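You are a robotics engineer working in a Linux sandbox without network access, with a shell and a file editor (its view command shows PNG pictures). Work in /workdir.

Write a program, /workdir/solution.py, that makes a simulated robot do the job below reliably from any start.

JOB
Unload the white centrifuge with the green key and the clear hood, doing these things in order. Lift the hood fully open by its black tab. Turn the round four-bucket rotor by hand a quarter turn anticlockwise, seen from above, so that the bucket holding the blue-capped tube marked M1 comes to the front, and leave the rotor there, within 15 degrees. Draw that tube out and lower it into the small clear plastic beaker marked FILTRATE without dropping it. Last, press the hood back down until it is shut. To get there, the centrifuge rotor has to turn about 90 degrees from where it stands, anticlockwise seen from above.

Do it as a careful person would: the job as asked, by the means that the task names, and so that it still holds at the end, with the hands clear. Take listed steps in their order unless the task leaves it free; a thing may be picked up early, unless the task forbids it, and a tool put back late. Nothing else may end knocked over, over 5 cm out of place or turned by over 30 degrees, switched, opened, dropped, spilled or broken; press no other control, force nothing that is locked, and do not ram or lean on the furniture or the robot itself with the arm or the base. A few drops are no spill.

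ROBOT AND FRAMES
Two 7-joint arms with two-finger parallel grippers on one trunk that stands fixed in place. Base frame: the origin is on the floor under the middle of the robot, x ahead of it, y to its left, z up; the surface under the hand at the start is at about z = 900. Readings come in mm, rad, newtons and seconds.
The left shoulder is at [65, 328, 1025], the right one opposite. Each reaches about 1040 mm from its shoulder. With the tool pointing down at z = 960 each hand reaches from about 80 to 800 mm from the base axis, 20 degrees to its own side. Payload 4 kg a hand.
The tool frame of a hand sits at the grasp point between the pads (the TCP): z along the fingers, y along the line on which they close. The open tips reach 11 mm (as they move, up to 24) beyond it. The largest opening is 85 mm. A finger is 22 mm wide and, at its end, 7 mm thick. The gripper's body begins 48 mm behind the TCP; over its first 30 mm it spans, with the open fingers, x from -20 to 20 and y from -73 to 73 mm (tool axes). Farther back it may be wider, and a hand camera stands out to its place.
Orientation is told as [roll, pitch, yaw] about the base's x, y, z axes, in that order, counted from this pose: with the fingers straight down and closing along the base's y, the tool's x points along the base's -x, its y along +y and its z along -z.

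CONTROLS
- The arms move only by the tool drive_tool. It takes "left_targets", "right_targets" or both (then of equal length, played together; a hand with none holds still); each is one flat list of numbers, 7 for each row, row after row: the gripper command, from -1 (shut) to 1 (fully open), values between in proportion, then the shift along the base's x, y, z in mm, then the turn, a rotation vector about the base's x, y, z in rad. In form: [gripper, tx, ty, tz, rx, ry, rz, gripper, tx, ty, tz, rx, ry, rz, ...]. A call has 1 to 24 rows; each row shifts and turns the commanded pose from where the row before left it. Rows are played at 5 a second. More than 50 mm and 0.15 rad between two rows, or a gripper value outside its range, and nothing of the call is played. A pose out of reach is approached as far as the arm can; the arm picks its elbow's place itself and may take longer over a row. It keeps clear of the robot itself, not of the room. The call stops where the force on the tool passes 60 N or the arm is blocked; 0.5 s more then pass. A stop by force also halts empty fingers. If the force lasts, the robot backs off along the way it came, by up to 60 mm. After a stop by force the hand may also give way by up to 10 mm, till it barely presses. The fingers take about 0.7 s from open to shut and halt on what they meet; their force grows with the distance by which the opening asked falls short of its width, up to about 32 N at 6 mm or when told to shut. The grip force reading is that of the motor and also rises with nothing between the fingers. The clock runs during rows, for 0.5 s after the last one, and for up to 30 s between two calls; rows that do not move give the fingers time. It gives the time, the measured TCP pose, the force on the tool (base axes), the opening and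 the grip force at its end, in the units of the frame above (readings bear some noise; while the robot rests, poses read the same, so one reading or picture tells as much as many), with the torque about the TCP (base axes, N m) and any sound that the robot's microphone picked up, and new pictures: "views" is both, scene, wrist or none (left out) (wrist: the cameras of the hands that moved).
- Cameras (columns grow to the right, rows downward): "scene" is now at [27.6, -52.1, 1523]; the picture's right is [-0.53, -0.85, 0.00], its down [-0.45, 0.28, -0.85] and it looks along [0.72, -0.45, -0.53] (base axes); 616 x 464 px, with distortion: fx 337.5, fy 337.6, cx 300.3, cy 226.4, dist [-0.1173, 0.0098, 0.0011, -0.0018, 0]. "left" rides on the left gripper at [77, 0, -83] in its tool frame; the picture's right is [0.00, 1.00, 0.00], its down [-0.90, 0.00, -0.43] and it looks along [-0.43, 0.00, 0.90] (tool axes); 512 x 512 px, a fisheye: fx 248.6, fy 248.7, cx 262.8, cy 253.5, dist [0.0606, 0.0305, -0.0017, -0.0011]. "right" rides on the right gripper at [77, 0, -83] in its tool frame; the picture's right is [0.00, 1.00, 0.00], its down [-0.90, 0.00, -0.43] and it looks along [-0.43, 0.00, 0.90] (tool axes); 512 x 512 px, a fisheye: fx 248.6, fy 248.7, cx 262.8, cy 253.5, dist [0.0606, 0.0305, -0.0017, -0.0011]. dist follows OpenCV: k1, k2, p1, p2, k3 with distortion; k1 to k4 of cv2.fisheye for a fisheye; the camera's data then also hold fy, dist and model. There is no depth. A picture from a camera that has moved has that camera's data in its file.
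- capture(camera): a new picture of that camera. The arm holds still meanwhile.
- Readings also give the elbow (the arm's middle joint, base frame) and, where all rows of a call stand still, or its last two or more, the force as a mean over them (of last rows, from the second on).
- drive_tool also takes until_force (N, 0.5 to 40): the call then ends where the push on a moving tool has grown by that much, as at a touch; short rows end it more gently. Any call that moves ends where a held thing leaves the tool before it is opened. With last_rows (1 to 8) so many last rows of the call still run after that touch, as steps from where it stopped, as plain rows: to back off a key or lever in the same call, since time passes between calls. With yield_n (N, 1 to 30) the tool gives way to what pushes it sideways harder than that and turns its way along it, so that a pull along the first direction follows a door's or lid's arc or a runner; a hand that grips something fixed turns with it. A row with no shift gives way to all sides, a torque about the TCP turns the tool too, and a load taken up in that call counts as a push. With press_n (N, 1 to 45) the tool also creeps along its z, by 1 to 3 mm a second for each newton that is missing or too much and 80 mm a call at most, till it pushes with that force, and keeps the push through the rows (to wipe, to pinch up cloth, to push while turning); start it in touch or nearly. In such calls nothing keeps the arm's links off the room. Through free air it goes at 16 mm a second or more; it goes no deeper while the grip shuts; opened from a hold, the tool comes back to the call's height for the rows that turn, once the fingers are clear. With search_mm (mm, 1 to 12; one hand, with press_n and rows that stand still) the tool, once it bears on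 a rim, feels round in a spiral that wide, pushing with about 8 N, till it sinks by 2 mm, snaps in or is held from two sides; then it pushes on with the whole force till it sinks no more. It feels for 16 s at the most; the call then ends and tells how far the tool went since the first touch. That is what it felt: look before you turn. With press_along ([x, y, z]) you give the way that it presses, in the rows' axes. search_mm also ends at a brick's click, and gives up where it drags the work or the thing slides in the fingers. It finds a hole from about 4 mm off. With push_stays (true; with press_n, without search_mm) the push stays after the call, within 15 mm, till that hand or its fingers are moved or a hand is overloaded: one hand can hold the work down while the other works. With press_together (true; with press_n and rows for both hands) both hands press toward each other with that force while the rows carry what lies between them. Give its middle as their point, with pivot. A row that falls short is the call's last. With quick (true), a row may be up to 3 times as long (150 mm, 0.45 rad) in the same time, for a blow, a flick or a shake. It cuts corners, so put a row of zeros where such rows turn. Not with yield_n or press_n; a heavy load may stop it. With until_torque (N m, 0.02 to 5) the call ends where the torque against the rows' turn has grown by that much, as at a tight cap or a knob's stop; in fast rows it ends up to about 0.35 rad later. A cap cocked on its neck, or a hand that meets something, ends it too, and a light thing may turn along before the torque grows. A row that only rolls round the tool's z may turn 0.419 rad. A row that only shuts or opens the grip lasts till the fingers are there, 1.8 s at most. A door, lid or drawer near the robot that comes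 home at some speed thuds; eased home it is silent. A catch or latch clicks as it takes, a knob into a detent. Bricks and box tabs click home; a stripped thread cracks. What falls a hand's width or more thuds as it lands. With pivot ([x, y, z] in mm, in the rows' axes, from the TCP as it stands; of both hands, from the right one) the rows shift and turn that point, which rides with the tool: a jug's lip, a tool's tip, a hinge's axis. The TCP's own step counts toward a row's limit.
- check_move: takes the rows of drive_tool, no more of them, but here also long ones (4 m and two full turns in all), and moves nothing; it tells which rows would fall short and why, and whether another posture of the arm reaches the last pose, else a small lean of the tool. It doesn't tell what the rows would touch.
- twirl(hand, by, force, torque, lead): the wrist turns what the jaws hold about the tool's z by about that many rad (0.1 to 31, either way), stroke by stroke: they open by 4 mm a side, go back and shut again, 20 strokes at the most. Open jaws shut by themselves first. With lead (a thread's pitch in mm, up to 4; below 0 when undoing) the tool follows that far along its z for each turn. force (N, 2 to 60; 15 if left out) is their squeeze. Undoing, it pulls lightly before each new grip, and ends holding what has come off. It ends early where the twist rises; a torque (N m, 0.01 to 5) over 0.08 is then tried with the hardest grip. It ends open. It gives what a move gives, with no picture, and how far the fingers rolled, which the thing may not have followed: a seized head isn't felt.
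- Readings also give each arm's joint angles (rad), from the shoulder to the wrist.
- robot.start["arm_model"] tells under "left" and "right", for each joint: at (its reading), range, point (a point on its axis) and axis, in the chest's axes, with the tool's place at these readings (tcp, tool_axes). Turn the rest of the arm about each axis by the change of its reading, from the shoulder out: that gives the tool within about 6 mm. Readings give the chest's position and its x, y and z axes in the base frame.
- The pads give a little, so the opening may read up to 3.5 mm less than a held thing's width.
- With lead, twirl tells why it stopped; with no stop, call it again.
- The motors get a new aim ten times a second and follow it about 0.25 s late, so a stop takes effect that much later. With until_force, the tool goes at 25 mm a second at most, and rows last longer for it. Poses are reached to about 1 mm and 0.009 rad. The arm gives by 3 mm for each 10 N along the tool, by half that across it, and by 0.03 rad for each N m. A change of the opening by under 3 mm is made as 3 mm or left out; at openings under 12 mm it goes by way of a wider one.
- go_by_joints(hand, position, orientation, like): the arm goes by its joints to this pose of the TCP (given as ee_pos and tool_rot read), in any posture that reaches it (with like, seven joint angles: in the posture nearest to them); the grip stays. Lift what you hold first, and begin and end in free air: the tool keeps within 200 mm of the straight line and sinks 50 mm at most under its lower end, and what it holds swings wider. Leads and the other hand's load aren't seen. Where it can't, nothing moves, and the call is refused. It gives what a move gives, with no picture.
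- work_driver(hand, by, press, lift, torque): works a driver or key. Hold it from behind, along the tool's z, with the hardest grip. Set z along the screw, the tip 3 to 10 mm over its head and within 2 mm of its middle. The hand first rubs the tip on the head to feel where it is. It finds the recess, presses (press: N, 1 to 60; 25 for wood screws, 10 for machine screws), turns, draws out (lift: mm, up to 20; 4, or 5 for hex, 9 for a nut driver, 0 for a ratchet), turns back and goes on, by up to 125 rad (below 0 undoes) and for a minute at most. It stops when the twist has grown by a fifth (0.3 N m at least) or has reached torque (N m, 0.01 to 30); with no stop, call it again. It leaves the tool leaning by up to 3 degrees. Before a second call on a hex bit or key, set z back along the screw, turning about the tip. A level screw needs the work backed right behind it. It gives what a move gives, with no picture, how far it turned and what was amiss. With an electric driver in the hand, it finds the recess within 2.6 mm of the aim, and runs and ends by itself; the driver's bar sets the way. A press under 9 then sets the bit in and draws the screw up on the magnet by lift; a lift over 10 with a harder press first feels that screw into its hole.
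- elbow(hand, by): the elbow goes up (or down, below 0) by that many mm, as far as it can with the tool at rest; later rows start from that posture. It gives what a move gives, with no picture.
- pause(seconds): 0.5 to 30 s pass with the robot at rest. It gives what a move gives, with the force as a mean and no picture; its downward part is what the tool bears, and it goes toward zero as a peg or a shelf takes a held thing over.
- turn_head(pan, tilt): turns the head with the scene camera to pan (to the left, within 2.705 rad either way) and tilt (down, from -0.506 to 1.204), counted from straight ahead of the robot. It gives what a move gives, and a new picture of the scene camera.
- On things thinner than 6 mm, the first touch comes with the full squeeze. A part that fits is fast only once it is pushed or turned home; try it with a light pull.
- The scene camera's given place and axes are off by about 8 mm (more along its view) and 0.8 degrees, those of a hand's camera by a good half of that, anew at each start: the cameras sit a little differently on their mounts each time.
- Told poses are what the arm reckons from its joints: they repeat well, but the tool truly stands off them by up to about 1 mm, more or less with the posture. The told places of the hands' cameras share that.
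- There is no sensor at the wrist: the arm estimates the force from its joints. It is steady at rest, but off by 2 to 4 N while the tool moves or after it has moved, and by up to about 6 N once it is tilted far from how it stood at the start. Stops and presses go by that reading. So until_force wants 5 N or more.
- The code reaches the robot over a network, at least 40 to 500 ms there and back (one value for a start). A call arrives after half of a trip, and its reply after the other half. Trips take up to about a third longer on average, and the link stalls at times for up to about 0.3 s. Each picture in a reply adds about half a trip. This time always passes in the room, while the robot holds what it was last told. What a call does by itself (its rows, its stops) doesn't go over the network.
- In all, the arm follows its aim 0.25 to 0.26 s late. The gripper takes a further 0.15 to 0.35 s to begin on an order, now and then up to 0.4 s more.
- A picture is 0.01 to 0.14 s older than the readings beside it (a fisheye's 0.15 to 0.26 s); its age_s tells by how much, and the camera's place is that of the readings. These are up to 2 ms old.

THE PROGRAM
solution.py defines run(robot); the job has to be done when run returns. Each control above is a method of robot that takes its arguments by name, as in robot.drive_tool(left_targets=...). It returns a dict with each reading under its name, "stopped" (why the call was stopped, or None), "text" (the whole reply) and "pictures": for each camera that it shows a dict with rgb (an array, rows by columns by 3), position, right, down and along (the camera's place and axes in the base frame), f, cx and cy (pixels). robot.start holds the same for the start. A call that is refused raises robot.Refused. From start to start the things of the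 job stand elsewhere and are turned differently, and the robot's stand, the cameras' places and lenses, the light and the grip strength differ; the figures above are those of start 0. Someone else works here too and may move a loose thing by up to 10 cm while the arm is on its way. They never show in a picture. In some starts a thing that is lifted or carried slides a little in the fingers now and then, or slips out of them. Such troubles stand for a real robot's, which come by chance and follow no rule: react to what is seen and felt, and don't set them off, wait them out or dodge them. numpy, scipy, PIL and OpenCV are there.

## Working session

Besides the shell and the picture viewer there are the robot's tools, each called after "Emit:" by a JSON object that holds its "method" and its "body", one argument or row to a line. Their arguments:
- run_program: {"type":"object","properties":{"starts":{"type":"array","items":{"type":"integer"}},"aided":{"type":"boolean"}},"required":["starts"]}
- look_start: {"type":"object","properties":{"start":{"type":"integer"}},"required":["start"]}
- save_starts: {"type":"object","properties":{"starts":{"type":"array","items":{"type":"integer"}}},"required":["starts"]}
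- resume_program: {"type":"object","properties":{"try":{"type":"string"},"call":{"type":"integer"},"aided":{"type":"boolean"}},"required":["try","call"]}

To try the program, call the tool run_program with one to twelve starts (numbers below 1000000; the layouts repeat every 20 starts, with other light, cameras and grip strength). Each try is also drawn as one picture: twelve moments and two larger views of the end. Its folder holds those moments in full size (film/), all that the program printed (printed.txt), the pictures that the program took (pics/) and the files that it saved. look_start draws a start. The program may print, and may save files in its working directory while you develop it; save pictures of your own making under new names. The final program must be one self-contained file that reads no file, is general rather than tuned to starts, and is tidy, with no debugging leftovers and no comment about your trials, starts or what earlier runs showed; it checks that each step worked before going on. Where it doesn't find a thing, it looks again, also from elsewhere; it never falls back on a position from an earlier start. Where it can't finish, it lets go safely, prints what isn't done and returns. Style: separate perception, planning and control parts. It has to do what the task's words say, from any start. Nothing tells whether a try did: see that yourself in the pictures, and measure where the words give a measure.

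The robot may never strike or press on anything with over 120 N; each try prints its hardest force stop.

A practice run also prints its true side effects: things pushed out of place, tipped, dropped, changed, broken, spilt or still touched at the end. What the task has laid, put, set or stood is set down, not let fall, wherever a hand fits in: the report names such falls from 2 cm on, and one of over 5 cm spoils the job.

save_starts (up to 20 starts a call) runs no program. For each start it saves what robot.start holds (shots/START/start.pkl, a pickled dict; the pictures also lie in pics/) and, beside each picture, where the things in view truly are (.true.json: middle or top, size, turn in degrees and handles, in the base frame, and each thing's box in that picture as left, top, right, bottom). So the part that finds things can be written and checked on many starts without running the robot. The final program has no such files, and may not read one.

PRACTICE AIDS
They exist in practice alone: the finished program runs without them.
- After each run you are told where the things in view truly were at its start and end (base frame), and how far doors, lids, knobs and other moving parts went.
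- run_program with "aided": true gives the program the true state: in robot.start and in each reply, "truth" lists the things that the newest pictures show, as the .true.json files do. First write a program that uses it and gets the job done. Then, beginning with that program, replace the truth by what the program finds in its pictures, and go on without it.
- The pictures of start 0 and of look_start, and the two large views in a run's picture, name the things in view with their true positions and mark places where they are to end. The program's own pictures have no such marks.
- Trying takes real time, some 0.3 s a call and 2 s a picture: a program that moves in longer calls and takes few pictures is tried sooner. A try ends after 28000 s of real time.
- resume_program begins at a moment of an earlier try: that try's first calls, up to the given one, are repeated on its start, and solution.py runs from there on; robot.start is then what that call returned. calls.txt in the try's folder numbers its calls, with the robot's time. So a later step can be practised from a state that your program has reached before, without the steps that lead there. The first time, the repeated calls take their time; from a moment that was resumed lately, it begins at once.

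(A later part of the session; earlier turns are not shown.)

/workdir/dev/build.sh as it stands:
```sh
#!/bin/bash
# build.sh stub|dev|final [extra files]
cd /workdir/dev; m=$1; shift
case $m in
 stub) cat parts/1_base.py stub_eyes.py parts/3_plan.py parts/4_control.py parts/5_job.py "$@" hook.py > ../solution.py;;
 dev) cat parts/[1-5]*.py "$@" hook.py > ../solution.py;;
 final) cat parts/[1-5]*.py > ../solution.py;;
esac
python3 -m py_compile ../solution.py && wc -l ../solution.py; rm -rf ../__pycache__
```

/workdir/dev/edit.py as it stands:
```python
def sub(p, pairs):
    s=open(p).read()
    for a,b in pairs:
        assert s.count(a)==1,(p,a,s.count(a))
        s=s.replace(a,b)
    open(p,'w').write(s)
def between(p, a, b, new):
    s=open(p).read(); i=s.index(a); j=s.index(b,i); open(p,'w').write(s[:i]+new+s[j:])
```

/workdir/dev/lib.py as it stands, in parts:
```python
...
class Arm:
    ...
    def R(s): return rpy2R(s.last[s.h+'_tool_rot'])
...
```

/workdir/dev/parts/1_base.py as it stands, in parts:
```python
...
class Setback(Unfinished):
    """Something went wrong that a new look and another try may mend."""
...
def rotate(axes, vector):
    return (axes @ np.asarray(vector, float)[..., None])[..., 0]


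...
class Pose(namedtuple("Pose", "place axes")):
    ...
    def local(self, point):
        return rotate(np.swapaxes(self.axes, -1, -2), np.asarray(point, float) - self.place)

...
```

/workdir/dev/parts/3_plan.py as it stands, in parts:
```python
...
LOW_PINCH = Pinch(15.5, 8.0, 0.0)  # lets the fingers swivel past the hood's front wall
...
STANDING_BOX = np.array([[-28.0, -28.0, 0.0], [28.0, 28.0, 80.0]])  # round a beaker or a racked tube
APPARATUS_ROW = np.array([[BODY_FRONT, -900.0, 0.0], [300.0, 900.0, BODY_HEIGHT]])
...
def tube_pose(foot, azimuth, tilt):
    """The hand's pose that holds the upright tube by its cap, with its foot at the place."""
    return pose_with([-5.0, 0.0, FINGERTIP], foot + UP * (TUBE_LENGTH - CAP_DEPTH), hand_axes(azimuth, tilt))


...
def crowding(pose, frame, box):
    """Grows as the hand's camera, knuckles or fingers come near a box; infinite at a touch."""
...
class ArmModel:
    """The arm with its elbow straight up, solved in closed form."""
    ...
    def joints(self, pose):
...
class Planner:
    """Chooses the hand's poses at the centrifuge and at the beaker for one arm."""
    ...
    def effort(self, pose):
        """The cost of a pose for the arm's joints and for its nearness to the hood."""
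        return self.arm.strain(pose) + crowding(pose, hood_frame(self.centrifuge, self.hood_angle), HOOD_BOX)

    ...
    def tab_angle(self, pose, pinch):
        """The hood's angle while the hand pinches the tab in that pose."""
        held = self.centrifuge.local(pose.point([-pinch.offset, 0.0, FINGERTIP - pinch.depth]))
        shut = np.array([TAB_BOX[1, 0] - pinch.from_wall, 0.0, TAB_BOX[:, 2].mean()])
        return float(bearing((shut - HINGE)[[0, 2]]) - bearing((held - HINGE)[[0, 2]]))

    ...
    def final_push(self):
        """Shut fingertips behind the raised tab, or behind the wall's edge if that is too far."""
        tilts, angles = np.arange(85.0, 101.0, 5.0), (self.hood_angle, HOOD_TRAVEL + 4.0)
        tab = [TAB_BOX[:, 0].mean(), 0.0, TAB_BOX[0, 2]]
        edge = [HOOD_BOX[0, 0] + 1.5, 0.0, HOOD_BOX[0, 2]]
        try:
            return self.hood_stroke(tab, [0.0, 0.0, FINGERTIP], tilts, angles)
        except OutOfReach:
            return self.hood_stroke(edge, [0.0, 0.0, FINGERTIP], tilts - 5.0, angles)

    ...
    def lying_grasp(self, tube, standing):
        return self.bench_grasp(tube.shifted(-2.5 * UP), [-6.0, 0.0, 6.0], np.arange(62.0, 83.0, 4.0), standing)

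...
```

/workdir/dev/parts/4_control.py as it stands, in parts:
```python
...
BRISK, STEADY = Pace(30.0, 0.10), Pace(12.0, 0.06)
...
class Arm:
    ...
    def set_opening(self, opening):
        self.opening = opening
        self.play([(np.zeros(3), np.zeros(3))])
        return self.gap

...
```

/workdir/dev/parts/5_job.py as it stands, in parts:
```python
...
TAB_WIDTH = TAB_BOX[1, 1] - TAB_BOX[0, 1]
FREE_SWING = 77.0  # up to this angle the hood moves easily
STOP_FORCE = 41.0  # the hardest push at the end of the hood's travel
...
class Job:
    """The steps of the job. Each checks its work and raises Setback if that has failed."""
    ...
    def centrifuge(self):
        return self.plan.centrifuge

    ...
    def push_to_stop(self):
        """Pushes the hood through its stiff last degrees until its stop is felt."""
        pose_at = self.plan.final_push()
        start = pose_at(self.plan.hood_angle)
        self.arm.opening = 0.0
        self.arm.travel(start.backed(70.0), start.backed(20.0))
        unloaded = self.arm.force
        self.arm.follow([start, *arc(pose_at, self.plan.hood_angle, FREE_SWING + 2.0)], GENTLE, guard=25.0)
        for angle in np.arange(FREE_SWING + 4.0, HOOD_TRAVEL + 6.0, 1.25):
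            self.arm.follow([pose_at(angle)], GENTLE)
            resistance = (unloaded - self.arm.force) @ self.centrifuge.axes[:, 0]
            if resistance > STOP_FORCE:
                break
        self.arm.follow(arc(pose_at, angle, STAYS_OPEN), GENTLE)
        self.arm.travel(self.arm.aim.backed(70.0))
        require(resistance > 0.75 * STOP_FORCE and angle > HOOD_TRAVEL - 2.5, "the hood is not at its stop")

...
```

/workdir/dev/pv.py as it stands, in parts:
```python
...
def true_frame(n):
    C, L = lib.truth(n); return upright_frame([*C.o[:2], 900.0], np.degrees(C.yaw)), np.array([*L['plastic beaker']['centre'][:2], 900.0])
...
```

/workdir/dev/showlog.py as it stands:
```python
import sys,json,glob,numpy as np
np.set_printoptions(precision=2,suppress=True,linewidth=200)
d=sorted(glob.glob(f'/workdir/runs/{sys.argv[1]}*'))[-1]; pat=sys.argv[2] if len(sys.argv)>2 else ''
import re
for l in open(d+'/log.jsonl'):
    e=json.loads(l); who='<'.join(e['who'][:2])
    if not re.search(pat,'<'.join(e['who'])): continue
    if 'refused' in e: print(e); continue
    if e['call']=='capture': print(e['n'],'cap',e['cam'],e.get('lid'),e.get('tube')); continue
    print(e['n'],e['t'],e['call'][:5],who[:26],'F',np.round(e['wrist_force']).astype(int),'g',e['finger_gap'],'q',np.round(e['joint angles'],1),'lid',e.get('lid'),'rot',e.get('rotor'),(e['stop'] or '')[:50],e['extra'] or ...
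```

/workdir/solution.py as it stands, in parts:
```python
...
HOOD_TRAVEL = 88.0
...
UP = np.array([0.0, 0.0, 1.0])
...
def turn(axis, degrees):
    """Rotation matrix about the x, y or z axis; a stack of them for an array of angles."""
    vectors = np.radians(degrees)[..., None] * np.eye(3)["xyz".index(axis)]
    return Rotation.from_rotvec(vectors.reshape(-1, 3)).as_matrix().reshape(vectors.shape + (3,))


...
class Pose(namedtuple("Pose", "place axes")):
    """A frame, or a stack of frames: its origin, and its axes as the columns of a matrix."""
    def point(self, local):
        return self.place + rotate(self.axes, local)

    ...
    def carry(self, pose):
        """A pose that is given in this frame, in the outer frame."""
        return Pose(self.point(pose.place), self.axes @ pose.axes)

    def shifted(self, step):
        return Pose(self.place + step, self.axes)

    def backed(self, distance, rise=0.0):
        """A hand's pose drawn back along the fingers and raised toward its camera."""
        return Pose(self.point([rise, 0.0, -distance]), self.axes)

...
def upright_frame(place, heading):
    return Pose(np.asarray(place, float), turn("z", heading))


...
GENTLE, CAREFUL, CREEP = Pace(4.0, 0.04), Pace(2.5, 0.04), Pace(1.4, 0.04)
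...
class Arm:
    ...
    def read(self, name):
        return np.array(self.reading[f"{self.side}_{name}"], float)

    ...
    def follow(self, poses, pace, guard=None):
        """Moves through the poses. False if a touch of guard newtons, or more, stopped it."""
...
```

```bash
cd /workdir/dev; python3 showlog.py 020_start12 'open_hood|take_stock' | cut -c1-330 | head -64
```

```text
10 25.2 drive return_to_front<views_of_c F [ 0  4 -3] g 85.1 q [ 0.3  0.3 -0.3  1.4  0.5  1.  -0.7] lid -0.0 rot -0.0  
11 27.0 drive look_from<views_of_centrif F [ 0  4 -3] g 85.1 q [ 0.3  0.3 -0.3  1.4  0.5  1.  -0.7] lid -0.0 rot -0.0  
12 cap left -0.0 [[[875.0, 178.0, 1031.0], 0]]
13 30.3 drive pinch_tab<lift_by_tab F [ 1  2 -2] g 58.3 q [ 0.3  0.5 -0.2  1.3  0.6  0.8 -0.7] lid -0.0 rot -0.0  
14 33.5 drive pinch_tab<lift_by_tab F [ 0  3 -2] g 58.3 q [ 0.3  0.6 -0.2  1.3  0.6  0.7 -0.7] lid -0.0 rot -0.0  
15 35.8 drive pinch_tab<lift_by_tab F [ 0  3 -2] g 40.1 q [ 0.3  0.6 -0.2  1.3  0.6  0.7 -0.7] lid -0.0 rot -0.0  
16 41.2 drive swing_tab<lift_by_tab F [  1   7 -14] g 40.1 q [ 0.3  0.7 -0.1  0.8  0.8  0.5 -0.8] lid 56.0 rot -0.0  
17 43.5 drive repinch_tab<lift_by_tab F [ 2  5 -4] g 50.4 q [ 0.3  0.7 -0.1  0.8  0.8  0.5 -0.8] lid 56.0 rot -0.0  
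18 46.0 drive repinch_tab<lift_by_tab F [ 2  5 -5] g 50.4 q [ 0.3  0.8 -0.1  0.8  0.8  0.5 -0.8] lid 56.0 rot -0.0  
19 47.8 drive repinch_tab<lift_by_tab F [ 2  7 -5] g 40.1 q [ 0.3  0.8 -0.1  0.8  0.8  0.5 -0.8] lid 56.3 rot -0.0  
20 51.0 drive swing_tab<lift_by_tab F [-8 10 -4] g 40.1 q [ 0.6  1.1  1.1  0.8  0.8 -0.1 -1.7] lid 77.9 rot -0.0  
21 53.4 drive lift_by_tab<open_hood F [ 1  5 -4] g 58.7 q [ 0.6  1.1  1.1  0.8  0.8 -0.1 -1.7] lid 73.0 rot -0.0  
22 56.8 drive lift_by_tab<open_hood F [ 4  5 -6] g 58.7 q [ 0.9  1.   1.4  1.2  0.6 -0.3 -1.6] lid 73.4 rot -0.0  
23 60.2 drive look_from<measure_hood F [ 2  3 -4] g 85.1 q [ 0.3  0.5 -0.2  1.1  0.7  0.7 -0.8] lid 73.4 rot -0.0  
24 cap left 73.4 [[[875.0, 178.0, 1031.0], 0]]
25 65.1 drive push_to_stop<open_hood F [ 3  6 -5] g 0.0 q [ 0.8  1.3  1.5  1.   0.4 -0.3 -1.7] lid 73.4 rot -0.0  
26 68.9 drive push_to_stop<open_hood F [-8  7 -4] g 0.0 q [ 0.7  1.3  1.4  0.8  0.4 -0.1 -1.7] lid 79.5 rot -0.0  
27 71.1 drive push_to_stop<open_hood F [-15   8  -4] g 0.0 q [ 0.6  1.2  1.3  0.8  0.5 -0.1 -1.7] lid 80.7 rot -0.0  
28 73.1 drive push_to_stop<open_hood F [-18   8  -2] g 0.0 q [ 0.6  1.2  1.3  0.7  0.5 -0.1 -1.7] lid 81.6 rot -0.0  
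29 75.1 drive push_to_stop<open_hood F [-20   8  -1] g 0.0 q [ 0.6  1.2  1.3  0.7  0.5 -0.1 -1.7] lid 82.3 rot -0.0  
30 77.0 drive push_to_stop<open_hood F [-26   8   1] g 0.0 q [ 0.6  1.2  1.3  0.7  0.5 -0.1 -1.6] lid 83.3 rot -0.0  
31 79.0 drive push_to_stop<open_hood F [-22   8   4] g 0.0 q [ 0.6  1.2  1.2  0.7  0.5 -0.  -1.6] lid 84.3 rot -0.0  
32 81.0 drive push_to_stop<open_hood F [-28   8  -1] g 0.0 q [ 0.6  1.2  1.2  0.6  0.5 -0.  -1.6] lid 85.1 rot -0.0  
33 83.0 drive push_to_stop<open_hood F [-27  10   6] g 0.0 q [ 0.5  1.2  1.1  0.6  0.6 -0.  -1.6] lid 85.7 rot -0.0  
34 85.0 drive push_to_stop<open_hood F [-30  10   5] g 0.0 q [ 0.5  1.2  1.1  0.6  0.6  0.  -1.5] lid 86.4 rot -0.0  
35 86.6 drive push_to_stop<open_hood F [-26  10  -8] g 0.0 q [ 0.5  1.2  1.1  0.6  0.6 -0.  -1.6] lid 85.2 rot 0.0 stopped in row 3 (left hand): the force on the too ['stops so far: 1, the hardest at 60 N']
36 88.9 drive push_to_stop<open_hood F [-25   9  -9] g 0.0 q [ 0.5  1.2  1.1  0.6  0.6  0.  -1.5] lid 85.6 rot 0.0 stopped in row 7 (left hand): the force on the too ['stops so far: 2, the hardest at 60 N']
37 91.4 drive push_to_stop<open_hood F [-21   8  -8] g 0.0 q [ 0.5  1.2  1.   0.6  0.6  0.  -1.5] lid 86.0 rot 0.1 stopped in row 8 (left hand): the force on the too ['stops so far: 3, the hardest at 60 N']
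38 94.1 drive push_to_stop<open_hood F [-16  10  -6] g 0.0 q [ 0.5  1.2  0.9  0.6  0.6  0.  -1.5] lid 85.7 rot 0.1 stopped in row 9 (left hand): the force on the too ['stops so far: 4, the hardest at 61 N']
39 96.2 drive push_to_stop<open_hood F [ 4  6 -4] g 0.0 q [ 0.8  1.2  1.4  1.   0.4 -0.2 -1.5] lid 75.7 rot 0.1  ['stops so far: 4, the hardest at 61 N']
40 97.7 pause push_to_stop<open_hood F [ 3  6 -4] g 0.0 q [ 0.8  1.2  1.4  1.   0.4 -0.2 -1.5] lid 75.7 rot 0.1  ['stops so far: 4, the hardest at 61 N']
41 99.5 drive push_to_stop<open_hood F [ 4  6 -6] g 0.0 q [ 0.8  1.2  1.4  1.1  0.4 -0.3 -1.5] lid 75.6 rot 0.1  ['stops so far: 4, the hardest at 61 N']
42 101.1 drive let_go<take_stock F [ 3  6 -6] g 18.1 q [ 0.8  1.1  1.3  1.1  0.4 -0.3 -1.5] lid 75.6 rot 0.1  ['stops so far: 4, the hardest at 61 N']
43 104.5 drive let_go<take_stock F [ 3  5 -6] g 18.1 q [ 1.   1.1  1.5  1.4  0.5 -0.4 -1.5] lid 75.6 rot 0.1  ['stops so far: 4, the hardest at 61 N']
44 108.3 drive return_to_front<views_of_c F [ 1  2 -3] g 84.7 q [ 0.5  0.3  0.   1.4  0.4  0.9 -0.6] lid 75.6 rot 0.1  ['stops so far: 4, the hardest at 61 N']
45 110.1 drive look_from<views_of_centrif F [ 1  2 -3] g 84.7 q [ 0.5  0.3  0.   1.4  0.4  0.9 -0.6] lid 75.6 rot 0.1  ['stops so far: 4, the hardest at 61 N']
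46 cap left 75.6 [[[875.0, 178.0, 1031.0], 0]]
47 113.8 drive look_from<measure_hood F [ 0  4 -5] g 84.7 q [ 0.5  0.5  0.1  1.1  0.5  0.6 -0.6] lid 75.6 rot 0.1  ['stops so far: 4, the hardest at 61 N']
48 cap left 75.6 [[[875.0, 178.0, 1031.0], 0]]
49 117.6 drive return_to_front<views_of_c F [ 2  2 -2] g 84.7 q [ 0.5  0.3  0.   1.4  0.4  0.9 -0.6] lid 75.6 rot 0.1  ['stops so far: 4, the hardest at 61 N']
50 119.4 drive look_from<views_of_centrif F [ 2  2 -2] g 84.7 q [ 0.5  0.3  0.   1.4  0.4  0.9 -0.6] lid 75.6 rot 0.1  ['stops so far: 4, the hardest at 61 N']
51 cap left 75.6 [[[875.0, 178.0, 1031.0], 0]]
52 124.3 drive push_to_stop<open_hood F [ 3  5 -6] g 0.0 q [ 0.8  1.2  1.4  1.   0.3 -0.2 -1.5] lid 75.6 rot 0.1  ['stops so far: 4, the hardest at 61 N']
53 127.7 drive push_to_stop<open_hood F [-4  7 -2] g 0.0 q [ 0.7  1.2  1.3  0.8  0.3 -0.1 -1.5] lid 79.6 rot 0.1  ['stops so far: 4, the hardest at 61 N']
54 129.9 drive push_to_stop<open_hood F [-11   7  -2] g 0.0 q [ 0.6  1.2  1.3  0.8  0.4 -0.1 -1.5] lid 80.9 rot 0.1  ['stops so far: 4, the hardest at 61 N']
55 131.8 drive push_to_stop<open_hood F [-16   7  -2] g 0.0 q [ 0.6  1.2  1.2  0.7  0.4 -0.1 -1.5] lid 81.6 rot 0.1  ['stops so far: 4, the hardest at 61 N']
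56 133.8 drive push_to_stop<open_hood F [-19   8   0] g 0.0 q [ 0.6  1.2  1.2  0.7  0.4 -0.1 -1.4] lid 82.4 rot 0.1  ['stops so far: 4, the hardest at 61 N']
57 135.8 drive push_to_stop<open_hood F [-23   9   2] g 0.0 q [ 0.6  1.2  1.2  0.7  0.4 -0.1 -1.4] lid 83.2 rot 0.1  ['stops so far: 4, the hardest at 61 N']
58 137.8 drive push_to_stop<open_hood F [-22  11   3] g 0.0 q [ 0.6  1.2  1.2  0.7  0.4 -0.  -1.4] lid 84.1 rot 0.1  ['stops so far: 4, the hardest at 61 N']
59 139.8 drive push_to_stop<open_hood F [-33  11   2] g 0.0 q [ 0.5  1.2  1.1  0.6  0.4 -0.  -1.4] lid 85.0 rot 0.1  ['stops so far: 4, the hardest at 61 N']
60 141.7 drive push_to_stop<open_hood F [-30  12   6] g 0.0 q [ 0.5  1.2  1.1  0.6  0.4 -0.  -1.4] lid 85.7 rot 0.1  ['stops so far: 4, the hardest at 61 N']
61 143.7 drive push_to_stop<open_hood F [-40  14   6] g 0.0 q [ 0.5  1.2  1.   0.6  0.4  0.  -1.3] lid 86.4 rot 0.1  ['stops so far: 4, the hardest at 61 N']
62 147.7 drive push_to_stop<open_hood F [ 5  5 -5] g 0.0 q [ 0.7  1.2  1.3  0.9  0.3 -0.2 -1.5] lid 78.4 rot 0.1  ['stops so far: 4, the hardest at 61 N']
63 151.7 drive push_to_stop<open_hood F [ 4  6 -5] g 0.0 q [ 0.8  1.2  1.4  1.1  0.3 -0.3 -1.5] lid 78.4 rot 0.1  ['stops so far: 4, the hardest at 61 N']
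64 153.9 drive push_to_stop<open_hood F [ 4  6 -5] g 0.0 q [ 1.   1.2  1.5  1.4  0.2 -0.4 -1.4] lid 78.4 rot 0.1  ['stops so far: 4, the hardest at 61 N']
65 157.2 drive look_from<measure_hood F [ 4  4 -3] g 85.1 q [ 0.4  0.5  0.1  1.1  0.6  0.6 -0.7] lid 78.4 rot 0.1  ['stops so far: 4, the hardest at 61 N']
66 cap left 78.4 [[[875.0, 178.0, 1031.0], 0]]
109 258.8 drive let_go<take_stock F [ 2  2 -4] g 18.1 q [0.5 0.3 0.2 1.4 0.  0.7 0.1] lid 77.8 rot 89.2  ['stops so far: 4, the hardest at 61 N']
110 262.2 drive let_go<take_stock F [ 2  2 -6] g 18.1 q [0.6 0.2 0.2 1.2 0.  1.  0.1] lid 77.8 rot 89.2  ['stops so far: 4, the hardest at 61 N']
111 264.8 drive return_to_front<views_of_c F [ 0  2 -2] g 85.1 q [ 0.7  0.3  0.4  1.4  0.2  0.9 -0.5] lid 77.8 rot 89.2  ['stops so far: 4, the hardest at 61 N']
112 266.6 drive look_from<views_of_centrif F [ 0  2 -2] g 85.1 q [ 0.7  0.3  0.4  1.4  0.2  0.9 -0.5] lid 77.8 rot 89.2  ['stops so far: 4, the hardest at 61 N']
113 cap left 77.8 [[[513.0, 221.0, 913.0], 90]]
114 270.3 drive look_from<measure_hood F [ 2  4 -4] g 85.1 q [ 0.6  0.5  0.4  1.1  0.2  0.6 -0.5] lid 77.8 rot 89.2  ['stops so far: 4, the hardest at 61 N']
115 cap left 77.8 [[[513.0, 221.0, 913.0], 90]]
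```

```bash
cd /workdir/dev; python3 - <<'E'
import json,glob,numpy as np
from pv import *
for d in sorted(glob.glob('/workdir/runs/01[4689]_*')+glob.glob('/workdir/runs/020_*')):
    L=[json.loads(l) for l in open(d+'/log.jsonl')]; n=int(d.split('start')[1]); C,_=true_frame(n%20)
    P=[e for e in L if e['who'] and e['who'][0]=='push_to_stop' and e['call']=='drive_tool']
    f0=np.array(P[0]['wrist_force']); R=[round(float((f0-np.array(e['wrist_force']))@C.axes[:,0])) for e in P[2:-2]]
    print(d.split('/')[-1].ljust(14),str(n%20).rjust(2),R[:12],[e.get('lid') for e in P[2:-2]][4:12] if P[0].get('lid') is not None else '')
E
```

```text
014_start41     1 [13, 17, 21, 24, 28, 32, 35, 39, 46, -1] 
014_start46     6 [14, 18, 22, 25, 30, 32, 37, 43, -2, -1] 
014_start47     7 [15, 19, 22, 26, 30, 35, 45, -3, 0] 
014_start52    12 [16, 21, 25, 31, 30, 36, 42, -1] 
014_start54    14 [14, 17, 21, 26, 30, 34, 40, 43, 0] 
014_start59    19 [14, 17, 23, 25, 30, 35, 39, 46, 1] 
016_start60     0 [14, 18, 22, 25, 29, 32, 37, 44, -2] 
016_start62     2 [12, 14, 18, 22, 25, 29, 33, 37, 46, 0] 
016_start63     3 [13, 19, 22, 26, 31, 34, 37, 46, 0] 
016_start64     4 [16, 20, 20, 26, 28, 33, 35, 40, 50, 0] 
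016_start65     5 [13, 18, 22, 25, 30, 32, 35, 44, -1] 
016_start68     8 [14, 19, 24, 28, 32, 37, 48, -1] 
016_start69     9 [12, 16, 19, 22, 26, 30, 35, 40, 51, -1] 
016_start70    10 [15, 19, 22, 26, 30, 33, 37, 45, -2] 
016_start71    11 [13, 18, 21, 25, 28, 31, 36, 43, -3] 
016_start73    13 [14, 17, 20, 25, 30, 32, 36, 42, -1] 
016_start75    15 [14, 18, 22, 27, 31, 34, 39, 47, -1] 
016_start76    16 [14, 17, 21, 25, 28, 33, 37, 45, -1] 
018_start80     0 [19, 22, 24, 29, 30, 34, 39, 50, 0, 1] 
018_start88     8 [12, 17, 21, 26, 30, 33, 40, 49, -1] 
018_start92    12 [15, 22, 26, 29, 35, 38, 49, 2] 
018_start94    14 [12, 14, 20, 23, 27, 31, 37, 42, 1] 
018_start97    17 [14, 17, 19, 22, 26, 30, 34, 41, -1] 
018_start98    18 [15, 19, 20, 23, 28, 35, 35, 42, 0] 
019_start1      1 [13, 18, 22, 25, 28, 32, 35, 41, -1] [84.3, 85.2, 85.9, 86.5, 78.0]
019_start10    10 [13, 19, 23, 26, 29, 34, 38, 45, -3] [84.5, 85.3, 86.1, 86.5, 78.1]
019_start2      2 [15, 20, 22, 26, 29, 33, 38, 46, -1] [84.5, 85.3, 86.1, 86.5, 78.2]
019_start6      6 [14, 16, 21, 24, 28, 32, 36, 40, 50, -1] [84.1, 85.0, 85.8, 86.5, 86.6, 78.1]
019_start7      7 [13, 18, 23, 26, 30, 34, 41, -2] [84.8, 85.7, 86.5, 78.0]
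020_start1      1 [13, 18, 21, 24, 28, 34, 35, 40, 47, -2] [84.3, 84.7, 85.9, 86.6, 87.1, 78.4]
020_start12    12 [17, 21, 23, 29, 25, 31, 29, 33, 29, 27, 23, 19] [84.3, 85.1, 85.7, 86.4, 85.2, 85.6, 86.0, 85.7]
020_start16    16 [14, 19, 23, 27, 32, 35, 38, 42, 0] [84.1, 85.1, 86.0, 86.5, 78.1]
020_start2      2 [14, 19, 21, 25, 28, 32, 36, 42, 0] [84.3, 85.1, 85.9, 86.5, 78.0]
020_start6      6 [13, 18, 23, 25, 27, 31, 36, 41, 52, -2] [84.2, 85.1, 86.0, 86.5, 86.7, 78.3]
```

```bash
cd /workdir/dev; python3 - <<'E'
from edit import *
sub('parts/5_job.py',[('''        for angle in np.arange(FREE_SWING + 4.0, HOOD_TRAVEL + 6.0, 1.25):
            self.arm.follow([pose_at(angle)], GENTLE)
            resistance = (unloaded - self.arm.force) @ self.centrifuge.axes[:, 0]
            if resistance > STOP_FORCE:
                break
''','''        for angle in np.arange(FREE_SWING + 4.0, HOOD_TRAVEL + 2.0, 1.25):
            moved = self.arm.follow([pose_at(angle)], GENTLE, guard=20.0)
            resistance = (unloaded - self.arm.force) @ self.centrifuge.axes[:, 0]
            if resistance > STOP_FORCE or not moved:
                break
'''),('resistance > 0.75 * STOP_FORCE and','resistance > STOP_FORCE / 2.0 and')])
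sub('parts/3_plan.py',[('(self.hood_angle, HOOD_TRAVEL + 4.0)','(self.hood_angle, HOOD_TRAVEL + 3.0)')])
E
cat > t15.py <<'E'
import pickle, numpy as np, sys
exec(open('/workdir/solution.py').read())
import pv
np.set_printoptions(precision=1, suppress=True, linewidth=200)
for n,x,y,d in ((1,-309,-236,-64),(6,-214,31,94),(12,-364,89,62)):
    st=pickle.load(open(f'/workdir/shots/{n}/start.pkl','rb')); C,B=pv.true_frame(n); C=Pose(*C)
    P=Planner(ArmModel(st,'left' if C.place[1]>0 else 'right'),C); P.hood_angle=78
    rack=[C.point([-285,200+e,0]) for e in (-69,-23,23)]
    T=C.carry(Pose(np.array([x,y,11.]),turn('z',float(d))@turn('y',90.0))); T=Pose(T.point(-UP*37.5),T.axes)
    tilt=np.arange(62,103,4.); poses=T.carry(tube_pose(np.zeros(3),0.,tilt))
    print(n)
    for nm,pose in (('grasp',poses),('back',poses.backed(80.)),('up',poses.shifted(UP*230))):
        print(nm,'effort',P.effort(pose),'row',crowding(pose,C,APPARATUS_ROW),'things',sum(crowding(pose,upright_frame(p,0.),STANDING_BOX) for p in [B]+rack),'J6',P.arm.joints(pose)[:,5],'J7',P.arm.joints(pose)[0,6])
E
./build.sh final; python3 t15.py
```

```text
1395 ../solution.py
1
grasp effort [inf inf inf inf inf inf 5.3 1.7 0.5 0.  0. ] row [0. 0. 0. 0. 0. 0. 0. 0. 0. 0. 0.] things [inf inf inf inf inf inf inf inf inf inf inf] J6 [2.3 2.2 2.2 2.1 2.1 2.  1.8 1.6 1.4 1.2 1.1] J7 0.1018322488597612
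back effort [inf inf inf inf inf inf inf inf 1.9 0.4 0. ] row [0. 0. 0. 0. 0. 0. 0. 0. 0. 0. 0.] things [1.7 1.2 0.7 0.3 0.1 0.  0.  0.  0.  0.  0. ] J6 [2.3 2.3 2.2 2.2 2.1 2.1 2.  2.  1.6 1.4 1.3] J7 0.10183224885976133
up effort [inf inf inf inf inf inf inf inf inf inf inf] row [0. 0. 0. 0. 0. 0. 0. 0. 0. 0. 0.] things [0. 0. 0. 0. 0. 0. 0. 0. 0. 0. 0.] J6 [2.5 2.5 2.4 2.4 2.3 2.3 2.2 2.2 2.1 2.1 2. ] J7 0.12214094128670092
6
grasp effort [1.2 0.2 0.  0.  0.  0.  0.  0.  0.  0.  0. ] row [inf inf inf inf inf inf inf inf inf inf inf] things [ inf  inf  inf  inf 10.9  6.4  3.1  1.3  0.2  0.   0. ] J6 [1.8 1.7 1.6 1.5 1.4 1.3 1.3 1.2 1.1 1.  1. ] J7 0.6742954260365555
back effort [15.   8.2  4.   1.4  0.2  0.   0.   0.   0.   0.   0. ] row [4.9 4.1 3.4 2.9 2.4 2.1 1.9 1.8 1.8 1.9 2.2] things [1.5 0.5 0.  0.  0.  0.  0.  0.  0.  0.  0. ] J6 [2.1 2.  1.9 1.8 1.7 1.6 1.5 1.4 1.3 1.3 1.2] J7 0.7621797820836357
up effort [ inf  inf  inf  inf  inf 15.6  9.8  5.8  3.   1.2  0.2] row [0. 0. 0. 0. 0. 0. 0. 0. 0. 0. 0.] things [0. 0. 0. 0. 0. 0. 0. 0. 0. 0. 0.] J6 [2.5 2.4 2.4 2.4 2.3 2.1 2.  1.9 1.8 1.7 1.7] J7 1.010139750672735
12
grasp effort [0. 0. 0. 0. 0. 0. 0. 0. 0. 0. 0.] row [0. 0. 0. 0. 0. 0. 0. 0. 0. 0. 0.] things [ inf  inf  inf  inf  inf  inf  inf  inf  inf 11.1  8.4] J6 [1.4 1.3 1.3 1.2 1.2 1.1 1.1 1.1 1.  1.  1. ] J7 -0.8443709689967769
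back effort [0. 0. 0. 0. 0. 0. 0. 0. 0. 0. 0.] row [0. 0. 0. 0. 0. 0. 0. 0. 0. 0. 0.] things [13.   9.   5.9  3.7  2.3  1.6  1.1  0.7  0.3  0.1  0. ] J6 [1.6 1.6 1.5 1.5 1.4 1.4 1.3 1.3 1.3 1.2 1.2] J7 -0.8852494757012394
up effort [7.1 6.  5.  4.  3.1 2.4 1.8 1.3 0.9 0.6 0.4] row [0. 0. 0. 0. 0. 0. 0. 0. 0. 0. 0.] things [0. 0. 0. 0. 0. 0. 0. 0. 0. 0. 0.] J6 [2.  2.  1.9 1.9 1.9 1.8 1.8 1.8 1.7 1.7 1.7] J7 -1.1222111469353264
```

```bash
cd /workdir/dev; sed -i 's/np.arange(62.0, 83.0, 4.0), standing/np.arange(62.0, 87.0, 4.0), standing/' parts/3_plan.py; cat > x_all.py <<'E'

import random as _random
_R = _random.SystemRandom(); _done = set()
def _once(key):
    if key in _done: return False
    _done.add(key); return True
_spot = spot_centrifuge
def spot_centrifuge(views):
    return None if _once('spot') else _spot(views)
_swing = Job.swing_tab
def _sw(self, end, pinch):
    start = self.plan.tab_angle(self.arm.aim, pinch)
    if pinch is LOW_PINCH and _once(('tab', end > start)):
        at = start + _R.uniform(0.1, 0.9) * (end - start); _swing(self, at, pinch)
        print('test: letting the tab go at', round(at))
        self.arm.set_opening(TAB_WIDTH + 4.0); self.arm.follow([self.arm.aim.backed(16.0)], STEADY); self.arm.set_opening(0.0)
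        raise Setback('test')
    return _swing(self, end, pinch)
Job.swing_tab = _sw
_face = Job.face_beaker
def _fa(self):
    if _once('moved'):
        a = _R.uniform(-100, 100) + 180 * (self.centrifuge.local(self.beaker)[0] > -330)
        self.beaker = self.beaker + rotate(turn('z', self.centrifuge.heading + a), [100.0, 0, 0]); print('test: beaker place off toward', round(a))
        _face(self); print('test: put back'); raise Setback('test')
    return _face(self)
Job.face_beaker = _fa
_deque = deque
def deque(x): return _deque([_R.choice([22.0, -22.0]), 9.0, 0.0])
E
./build.sh dev x_all.py
```

```text
1477 ../solution.py
```

Emit:
{"method": "run_program", "body": {
  "starts": [10,3,19,12],
  "aided": true
}}

```text
start 10: the program ran to its end; ended at 523 s after 273 calls; force stops 0; side effects: none; picture: runs/021_start10/film.png
truly, at the start (base frame, mm): centrifuge lid middle [709.0, -525.0, 1047.0], turned to -0.0 degrees (shut 0.0, open 88.0); centrifuge rotor middle [711.0, -527.0, 996.0], turned to -0.0 degrees (shut 0.0, open 360.0); centrifuge tube middle [745.0, -493.0, 1031.0], turned 45.0 degrees; plastic beaker middle [228.0, -474.0, 935.0], turned -12.0 degrees; centrifuge start key middle [567.0, -468.0, 963.0], slid to -0.0 (shut 0.0, open 3.0); centrifuge tube middle [602.0, -233.0, 941.0], turned -141.0 degrees; centrifuge tube middle [634.0, -200.0, 941.0], turned -131.0 degrees; tube rack middle [651.0, -184.0, 915.0], turned -135.0 degrees; mud bench third unit top drawer middle [398.0, -468.0, 768.0], slid to 0.0 (shut 0.0, open 400.0); centrifuge tube middle [667.0, -168.0, 941.0], turned -133.0 degrees; centrifuge middle [686.0, -502.0, 968.0], turned -135.0 degrees
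truly, at the end (base frame, mm): centrifuge lid middle [709.0, -525.0, 1047.0], turned to -0.0 degrees (shut 0.0, open 88.0); centrifuge rotor middle [711.0, -527.0, 996.0], turned to 89.6 degrees (shut 0.0, open 360.0); centrifuge tube middle [224.0, -474.0, 941.0], turned -171.0 degrees; plastic beaker middle [227.0, -473.0, 935.0], turned -13.0 degrees; centrifuge start key middle [567.0, -468.0, 963.0], slid to -0.0 (shut 0.0, open 3.0); centrifuge tube middle [602.0, -233.0, 941.0], turned -141.0 degrees; centrifuge tube middle [634.0, -200.0, 941.0], turned -131.0 degrees; centrifuge middle [686.0, -502.0, 968.0], turned -135.0 degrees; centrifuge tube middle [667.0, -168.0, 941.0], turned -133.0 degrees; tube rack middle [651.0, -184.0, 915.0], turned -135.0 degrees; water bath start key middle [836.0, -171.0, 959.0], slid to -0.0 (shut 0.0, open 3.0); mud bench third unit top drawer middle [398.0, -468.0, 768.0], slid to 0.0 (shut 0.0, open 400.0)
truly, parts that move: centrifuge lid turns from 0 (shut) to 88 (open) degrees: -0 at the start, -0 to 86.6 on the way, -0 at the end; centrifuge rotor turns from 0 (shut) to 360 (open) degrees: -0 at the start, -0.8 to 89.6 on the way, 89.6 at the end; centrifuge start key slides from 0 (shut) to 3 (open) mm: -0 at the start, -0 to -0 on the way, -0 at the end; mud bench third unit top drawer slides from 0 (shut) to 400 (open) mm: 0 at the start, 0 to 0 on the way, 0 at the end; water bath start key slides from 0 (shut) to 3 (open) mm: -0 at the start, -0 to -0 on the way, -0 at the end; filter vent valve turns from 0 (shut) to 90 (open) degrees: 90 at the start, 90 to 90 on the way, 90 at the end; water bath temp dial turns from 0 (shut) to 180 (open) degrees: 0 at the start, 0 to 0 on the way, 0 at the end; water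 bath hood turns from 0 (shut) to 88 (open) degrees: -0 at the start, -0 to -0 on the way, -0 at the end
test: letting the tab go at 11
Setback: test.
test: beaker place off toward -50
test: put back
Setback: test.
Setback: the tube does not go into the beaker.
test: letting the tab go at 18
Setback: test.
Done.

start 3: the program ran to its end; ended at 486 s after 224 calls; force stops 0; side effects: none; picture: runs/021_start3/film.png
truly, at the start (base frame, mm): centrifuge lid middle [525.0, 709.0, 1047.0], turned to -0.0 degrees (shut 0.0, open 88.0); centrifuge rotor middle [527.0, 711.0, 996.0], turned to -0.0 degrees (shut 0.0, open 360.0); centrifuge tube middle [493.0, 745.0, 1031.0], turned 135.0 degrees; plastic beaker middle [577.0, 255.0, 935.0], turned -144.0 degrees; centrifuge start key middle [468.0, 567.0, 963.0], slid to -0.0 (shut 0.0, open 3.0); centrifuge tube middle [233.0, 602.0, 941.0], turned -51.0 degrees; mud bench third unit top drawer middle [468.0, 398.0, 768.0], slid to 0.0 (shut 0.0, open 400.0); centrifuge tube middle [200.0, 634.0, 941.0], turned -41.0 degrees; centrifuge middle [502.0, 686.0, 968.0], turned -45.0 degrees; tube rack middle [184.0, 651.0, 915.0], turned -45.0 degrees; centrifuge tube middle [168.0, 667.0, 941.0], turned -43.0 degrees
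truly, at the end (base frame, mm): centrifuge lid middle [525.0, 709.0, 1047.0], turned to -0.0 degrees (shut 0.0, open 88.0); centrifuge rotor middle [527.0, 711.0, 996.0], turned to 88.0 degrees (shut 0.0, open 360.0); centrifuge tube middle [577.0, 254.0, 941.0], turned -134.0 degrees; plastic beaker middle [576.0, 255.0, 935.0], turned -144.0 degrees; centrifuge start key middle [468.0, 567.0, 963.0], slid to -0.0 (shut 0.0, open 3.0); centrifuge tube middle [233.0, 602.0, 941.0], turned -51.0 degrees; centrifuge tube middle [200.0, 634.0, 941.0], turned -41.0 degrees; centrifuge tube middle [168.0, 667.0, 941.0], turned -43.0 degrees; centrifuge middle [502.0, 686.0, 968.0], turned -45.0 degrees; tube rack middle [184.0, 651.0, 915.0], turned -45.0 degrees; water bath start key middle [171.0, 836.0, 959.0], slid to -0.0 (shut 0.0, open 3.0); mud bench third unit top drawer middle [468.0, 398.0, 768.0], slid to 0.0 (shut 0.0, open 400.0)
truly, parts that move: centrifuge lid turns from 0 (shut) to 88 (open) degrees: -0 at the start, -0 to 86.3 on the way, -0 at the end; centrifuge rotor turns from 0 (shut) to 360 (open) degrees: -0 at the start, -0 to 88.3 on the way, 88 at the end; centrifuge start key slides from 0 (shut) to 3 (open) mm: -0 at the start, -0 to -0 on the way, -0 at the end; mud bench third unit top drawer slides from 0 (shut) to 400 (open) mm: 0 at the start, 0 to 0 on the way, 0 at the end; water bath start key slides from 0 (shut) to 3 (open) mm: -0 at the start, -0 to -0 on the way, -0 at the end; filter vent valve turns from 0 (shut) to 90 (open) degrees: 90 at the start, 90 to 90 on the way, 90 at the end; water bath temp dial turns from 0 (shut) to 180 (open) degrees: 0 at the start, 0 to 0 on the way, 0 at the end; water bath hood turns from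 0 (shut) to 88 (open) degrees: -0 at the start, -0 to -0 on the way, -0 at the end
test: letting the tab go at 40
Setback: test.
test: beaker place off toward 274
test: put back
Setback: test.
test: letting the tab go at 20
Setback: test.
Done.

start 19: the program ran to its end; ended at 496 s after 239 calls; force stops 0; side effects: none; picture: runs/021_start19/film.png
truly, at the start (base frame, mm): centrifuge lid middle [923.0, 80.0, 1047.0], turned to -0.0 degrees (shut 0.0, open 88.0); centrifuge rotor middle [925.0, 80.0, 996.0], turned to -0.0 degrees (shut 0.0, open 360.0); centrifuge tube middle [925.0, 128.0, 1031.0], turned 90.0 degrees; plastic beaker middle [671.0, 90.0, 935.0], turned 162.0 degrees; centrifuge tube middle [640.0, 303.0, 941.0], turned -88.0 degrees; centrifuge tube middle [640.0, 257.0, 941.0], turned -86.0 degrees; centrifuge tube middle [640.0, 211.0, 941.0], turned -96.0 degrees; tube rack middle [640.0, 280.0, 915.0], turned -90.0 degrees; microfibre cloth middle [602.0, 599.0, 901.0], its own corners [[461.0, 769.0, 866.0], [462.0, 446.0, 862.0], [756.0, 437.0, 903.0], [760.0, 755.0, 905.0]], 96% lying open; water bath start key middle [762.0, 420.0, 959.0], slid to -0.0 (shut 0.0, open 3.0); water bath temp dial middle [752.0, 490.0, 961.0], turned to 0.0 degrees (shut 0.0, open 180.0)
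truly, at the end (base frame, mm): centrifuge lid middle [923.0, 80.0, 1047.0], turned to -0.0 degrees (shut 0.0, open 88.0); centrifuge rotor middle [925.0, 80.0, 996.0], turned to 89.5 degrees (shut 0.0, open 360.0); centrifuge tube middle [670.0, 91.0, 941.0], turned -164.0 degrees; plastic beaker middle [671.0, 89.0, 935.0], turned 162.0 degrees; centrifuge start key middle [781.0, 20.0, 963.0], slid to -0.0 (shut 0.0, open 3.0); centrifuge tube middle [640.0, 211.0, 941.0], turned -96.0 degrees; centrifuge tube middle [640.0, 257.0, 941.0], turned -86.0 degrees; centrifuge middle [890.0, 80.0, 968.0], turned -90.0 degrees; centrifuge tube middle [640.0, 303.0, 941.0], turned -88.0 degrees; tube rack middle [640.0, 280.0, 915.0], turned -90.0 degrees; water bath start key middle [762.0, 420.0, 959.0], slid to -0.0 (shut 0.0, open 3.0); mud bench third unit top drawer middle [662.0, -100.0, 768.0], slid to 0.0 (shut 0.0, open 400.0)
truly, parts that move: centrifuge lid turns from 0 (shut) to 88 (open) degrees: -0 at the start, -0 to 86.2 on the way, -0 at the end; centrifuge rotor turns from 0 (shut) to 360 (open) degrees: -0 at the start, -0.1 to 89.8 on the way, 89.5 at the end; water bath start key slides from 0 (shut) to 3 (open) mm: -0 at the start, -0 to -0 on the way, -0 at the end; water bath temp dial turns from 0 (shut) to 180 (open) degrees: 0 at the start, 0 to 0 on the way, 0 at the end; centrifuge start key slides from 0 (shut) to 3 (open) mm: -0 at the start, -0 to -0 on the way, -0 at the end; mud bench third unit top drawer slides from 0 (shut) to 400 (open) mm: 0 at the start, 0 to 0 on the way, 0 at the end; water bath hood turns from 0 (shut) to 88 (open) degrees: -0 at the start, -0 to -0 on the way, -0 at the end; mud bench third unit second drawer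 slides from 0 (shut) to 400 (open) mm: 0 at the start, 0 to 0 on the way, 0 at the end
test: letting the tab go at 10
Setback: test.
test: beaker place off toward 171
test: put back
Setback: test.
test: letting the tab go at 30
Setback: test.
Done.

start 12: the program ran to its end; ended at 550 s after 232 calls; force stops 0; side effects: none; picture: runs/021_start12/film.png
truly, at the start (base frame, mm): centrifuge lid middle [873.0, 130.0, 1047.0], turned to -0.0 degrees (shut 0.0, open 88.0); centrifuge rotor middle [875.0, 130.0, 996.0], turned to -0.0 degrees (shut 0.0, open 360.0); centrifuge tube middle [875.0, 178.0, 1031.0], turned 90.0 degrees; plastic beaker middle [486.0, -170.0, 935.0], turned -85.0 degrees; centrifuge tube middle [590.0, 353.0, 941.0], turned -88.0 degrees; centrifuge tube middle [590.0, 307.0, 941.0], turned -86.0 degrees; centrifuge tube middle [590.0, 261.0, 941.0], turned -96.0 degrees; tube rack middle [590.0, 330.0, 915.0], turned -90.0 degrees; water bath start key middle [712.0, 470.0, 959.0], slid to -0.0 (shut 0.0, open 3.0); water bath temp dial middle [702.0, 540.0, 961.0], turned to 0.0 degrees (shut 0.0, open 180.0); filter pump switch middle [761.0, -370.0, 965.0], turned to 0.0 degrees (shut 0.0, open 90.0); microfibre cloth middle [552.0, 649.0, 901.0], its own corners [[411.0, 819.0, 866.0], [412.0, 496.0, 862.0], [706.0, 487.0, 903.0], [710.0, 805.0, 905.0]], 96% lying open
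truly, at the end (base frame, mm): centrifuge lid middle [873.0, 130.0, 1047.0], turned to -0.0 degrees (shut 0.0, open 88.0); centrifuge rotor middle [875.0, 130.0, 996.0], turned to 90.1 degrees (shut 0.0, open 360.0); centrifuge tube middle [488.0, -167.0, 941.0], turned 113.0 degrees; plastic beaker middle [487.0, -169.0, 935.0], turned -85.0 degrees; centrifuge start key middle [731.0, 70.0, 963.0], slid to -0.0 (shut 0.0, open 3.0); centrifuge tube middle [590.0, 261.0, 941.0], turned -96.0 degrees; centrifuge tube middle [590.0, 307.0, 941.0], turned -86.0 degrees; centrifuge middle [840.0, 130.0, 968.0], turned -90.0 degrees; centrifuge tube middle [590.0, 353.0, 941.0], turned -88.0 degrees; tube rack middle [590.0, 330.0, 915.0], turned -90.0 degrees; mud bench third unit top drawer middle [612.0, -50.0, 768.0], slid to 0.0 (shut 0.0, open 400.0)
truly, parts that move: centrifuge lid turns from 0 (shut) to 88 (open) degrees: -0 at the start, -0 to 86.7 on the way, -0 at the end; centrifuge rotor turns from 0 (shut) to 360 (open) degrees: -0 at the start, -0.1 to 90.5 on the way, 90.1 at the end; water bath start key slides from 0 (shut) to 3 (open) mm: -0 at the start, -0 to -0 on the way, -0 at the end; water bath temp dial turns from 0 (shut) to 180 (open) degrees: 0 at the start, 0 to 0 on the way, 0 at the end; filter pump switch turns from 0 (shut) to 90 (open) degrees: 0 at the start, 0 to 0 on the way, 0 at the end; water bath hood turns from 0 (shut) to 88 (open) degrees: -0 at the start, -0 to -0 on the way, -0 at the end; centrifuge start key slides from 0 (shut) to 3 (open) mm: -0 at the start, -0 to -0 on the way, -0 at the end; mud bench third unit top drawer slides from 0 (shut) to 400 (open) mm: 0 at the start, 0 to 0 on the way, 0 at the end
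test: letting the tab go at 38
Setback: test.
test: beaker place off toward 30
test: put back
Setback: test.
test: letting the tab go at 49
Setback: test.
Done.
```

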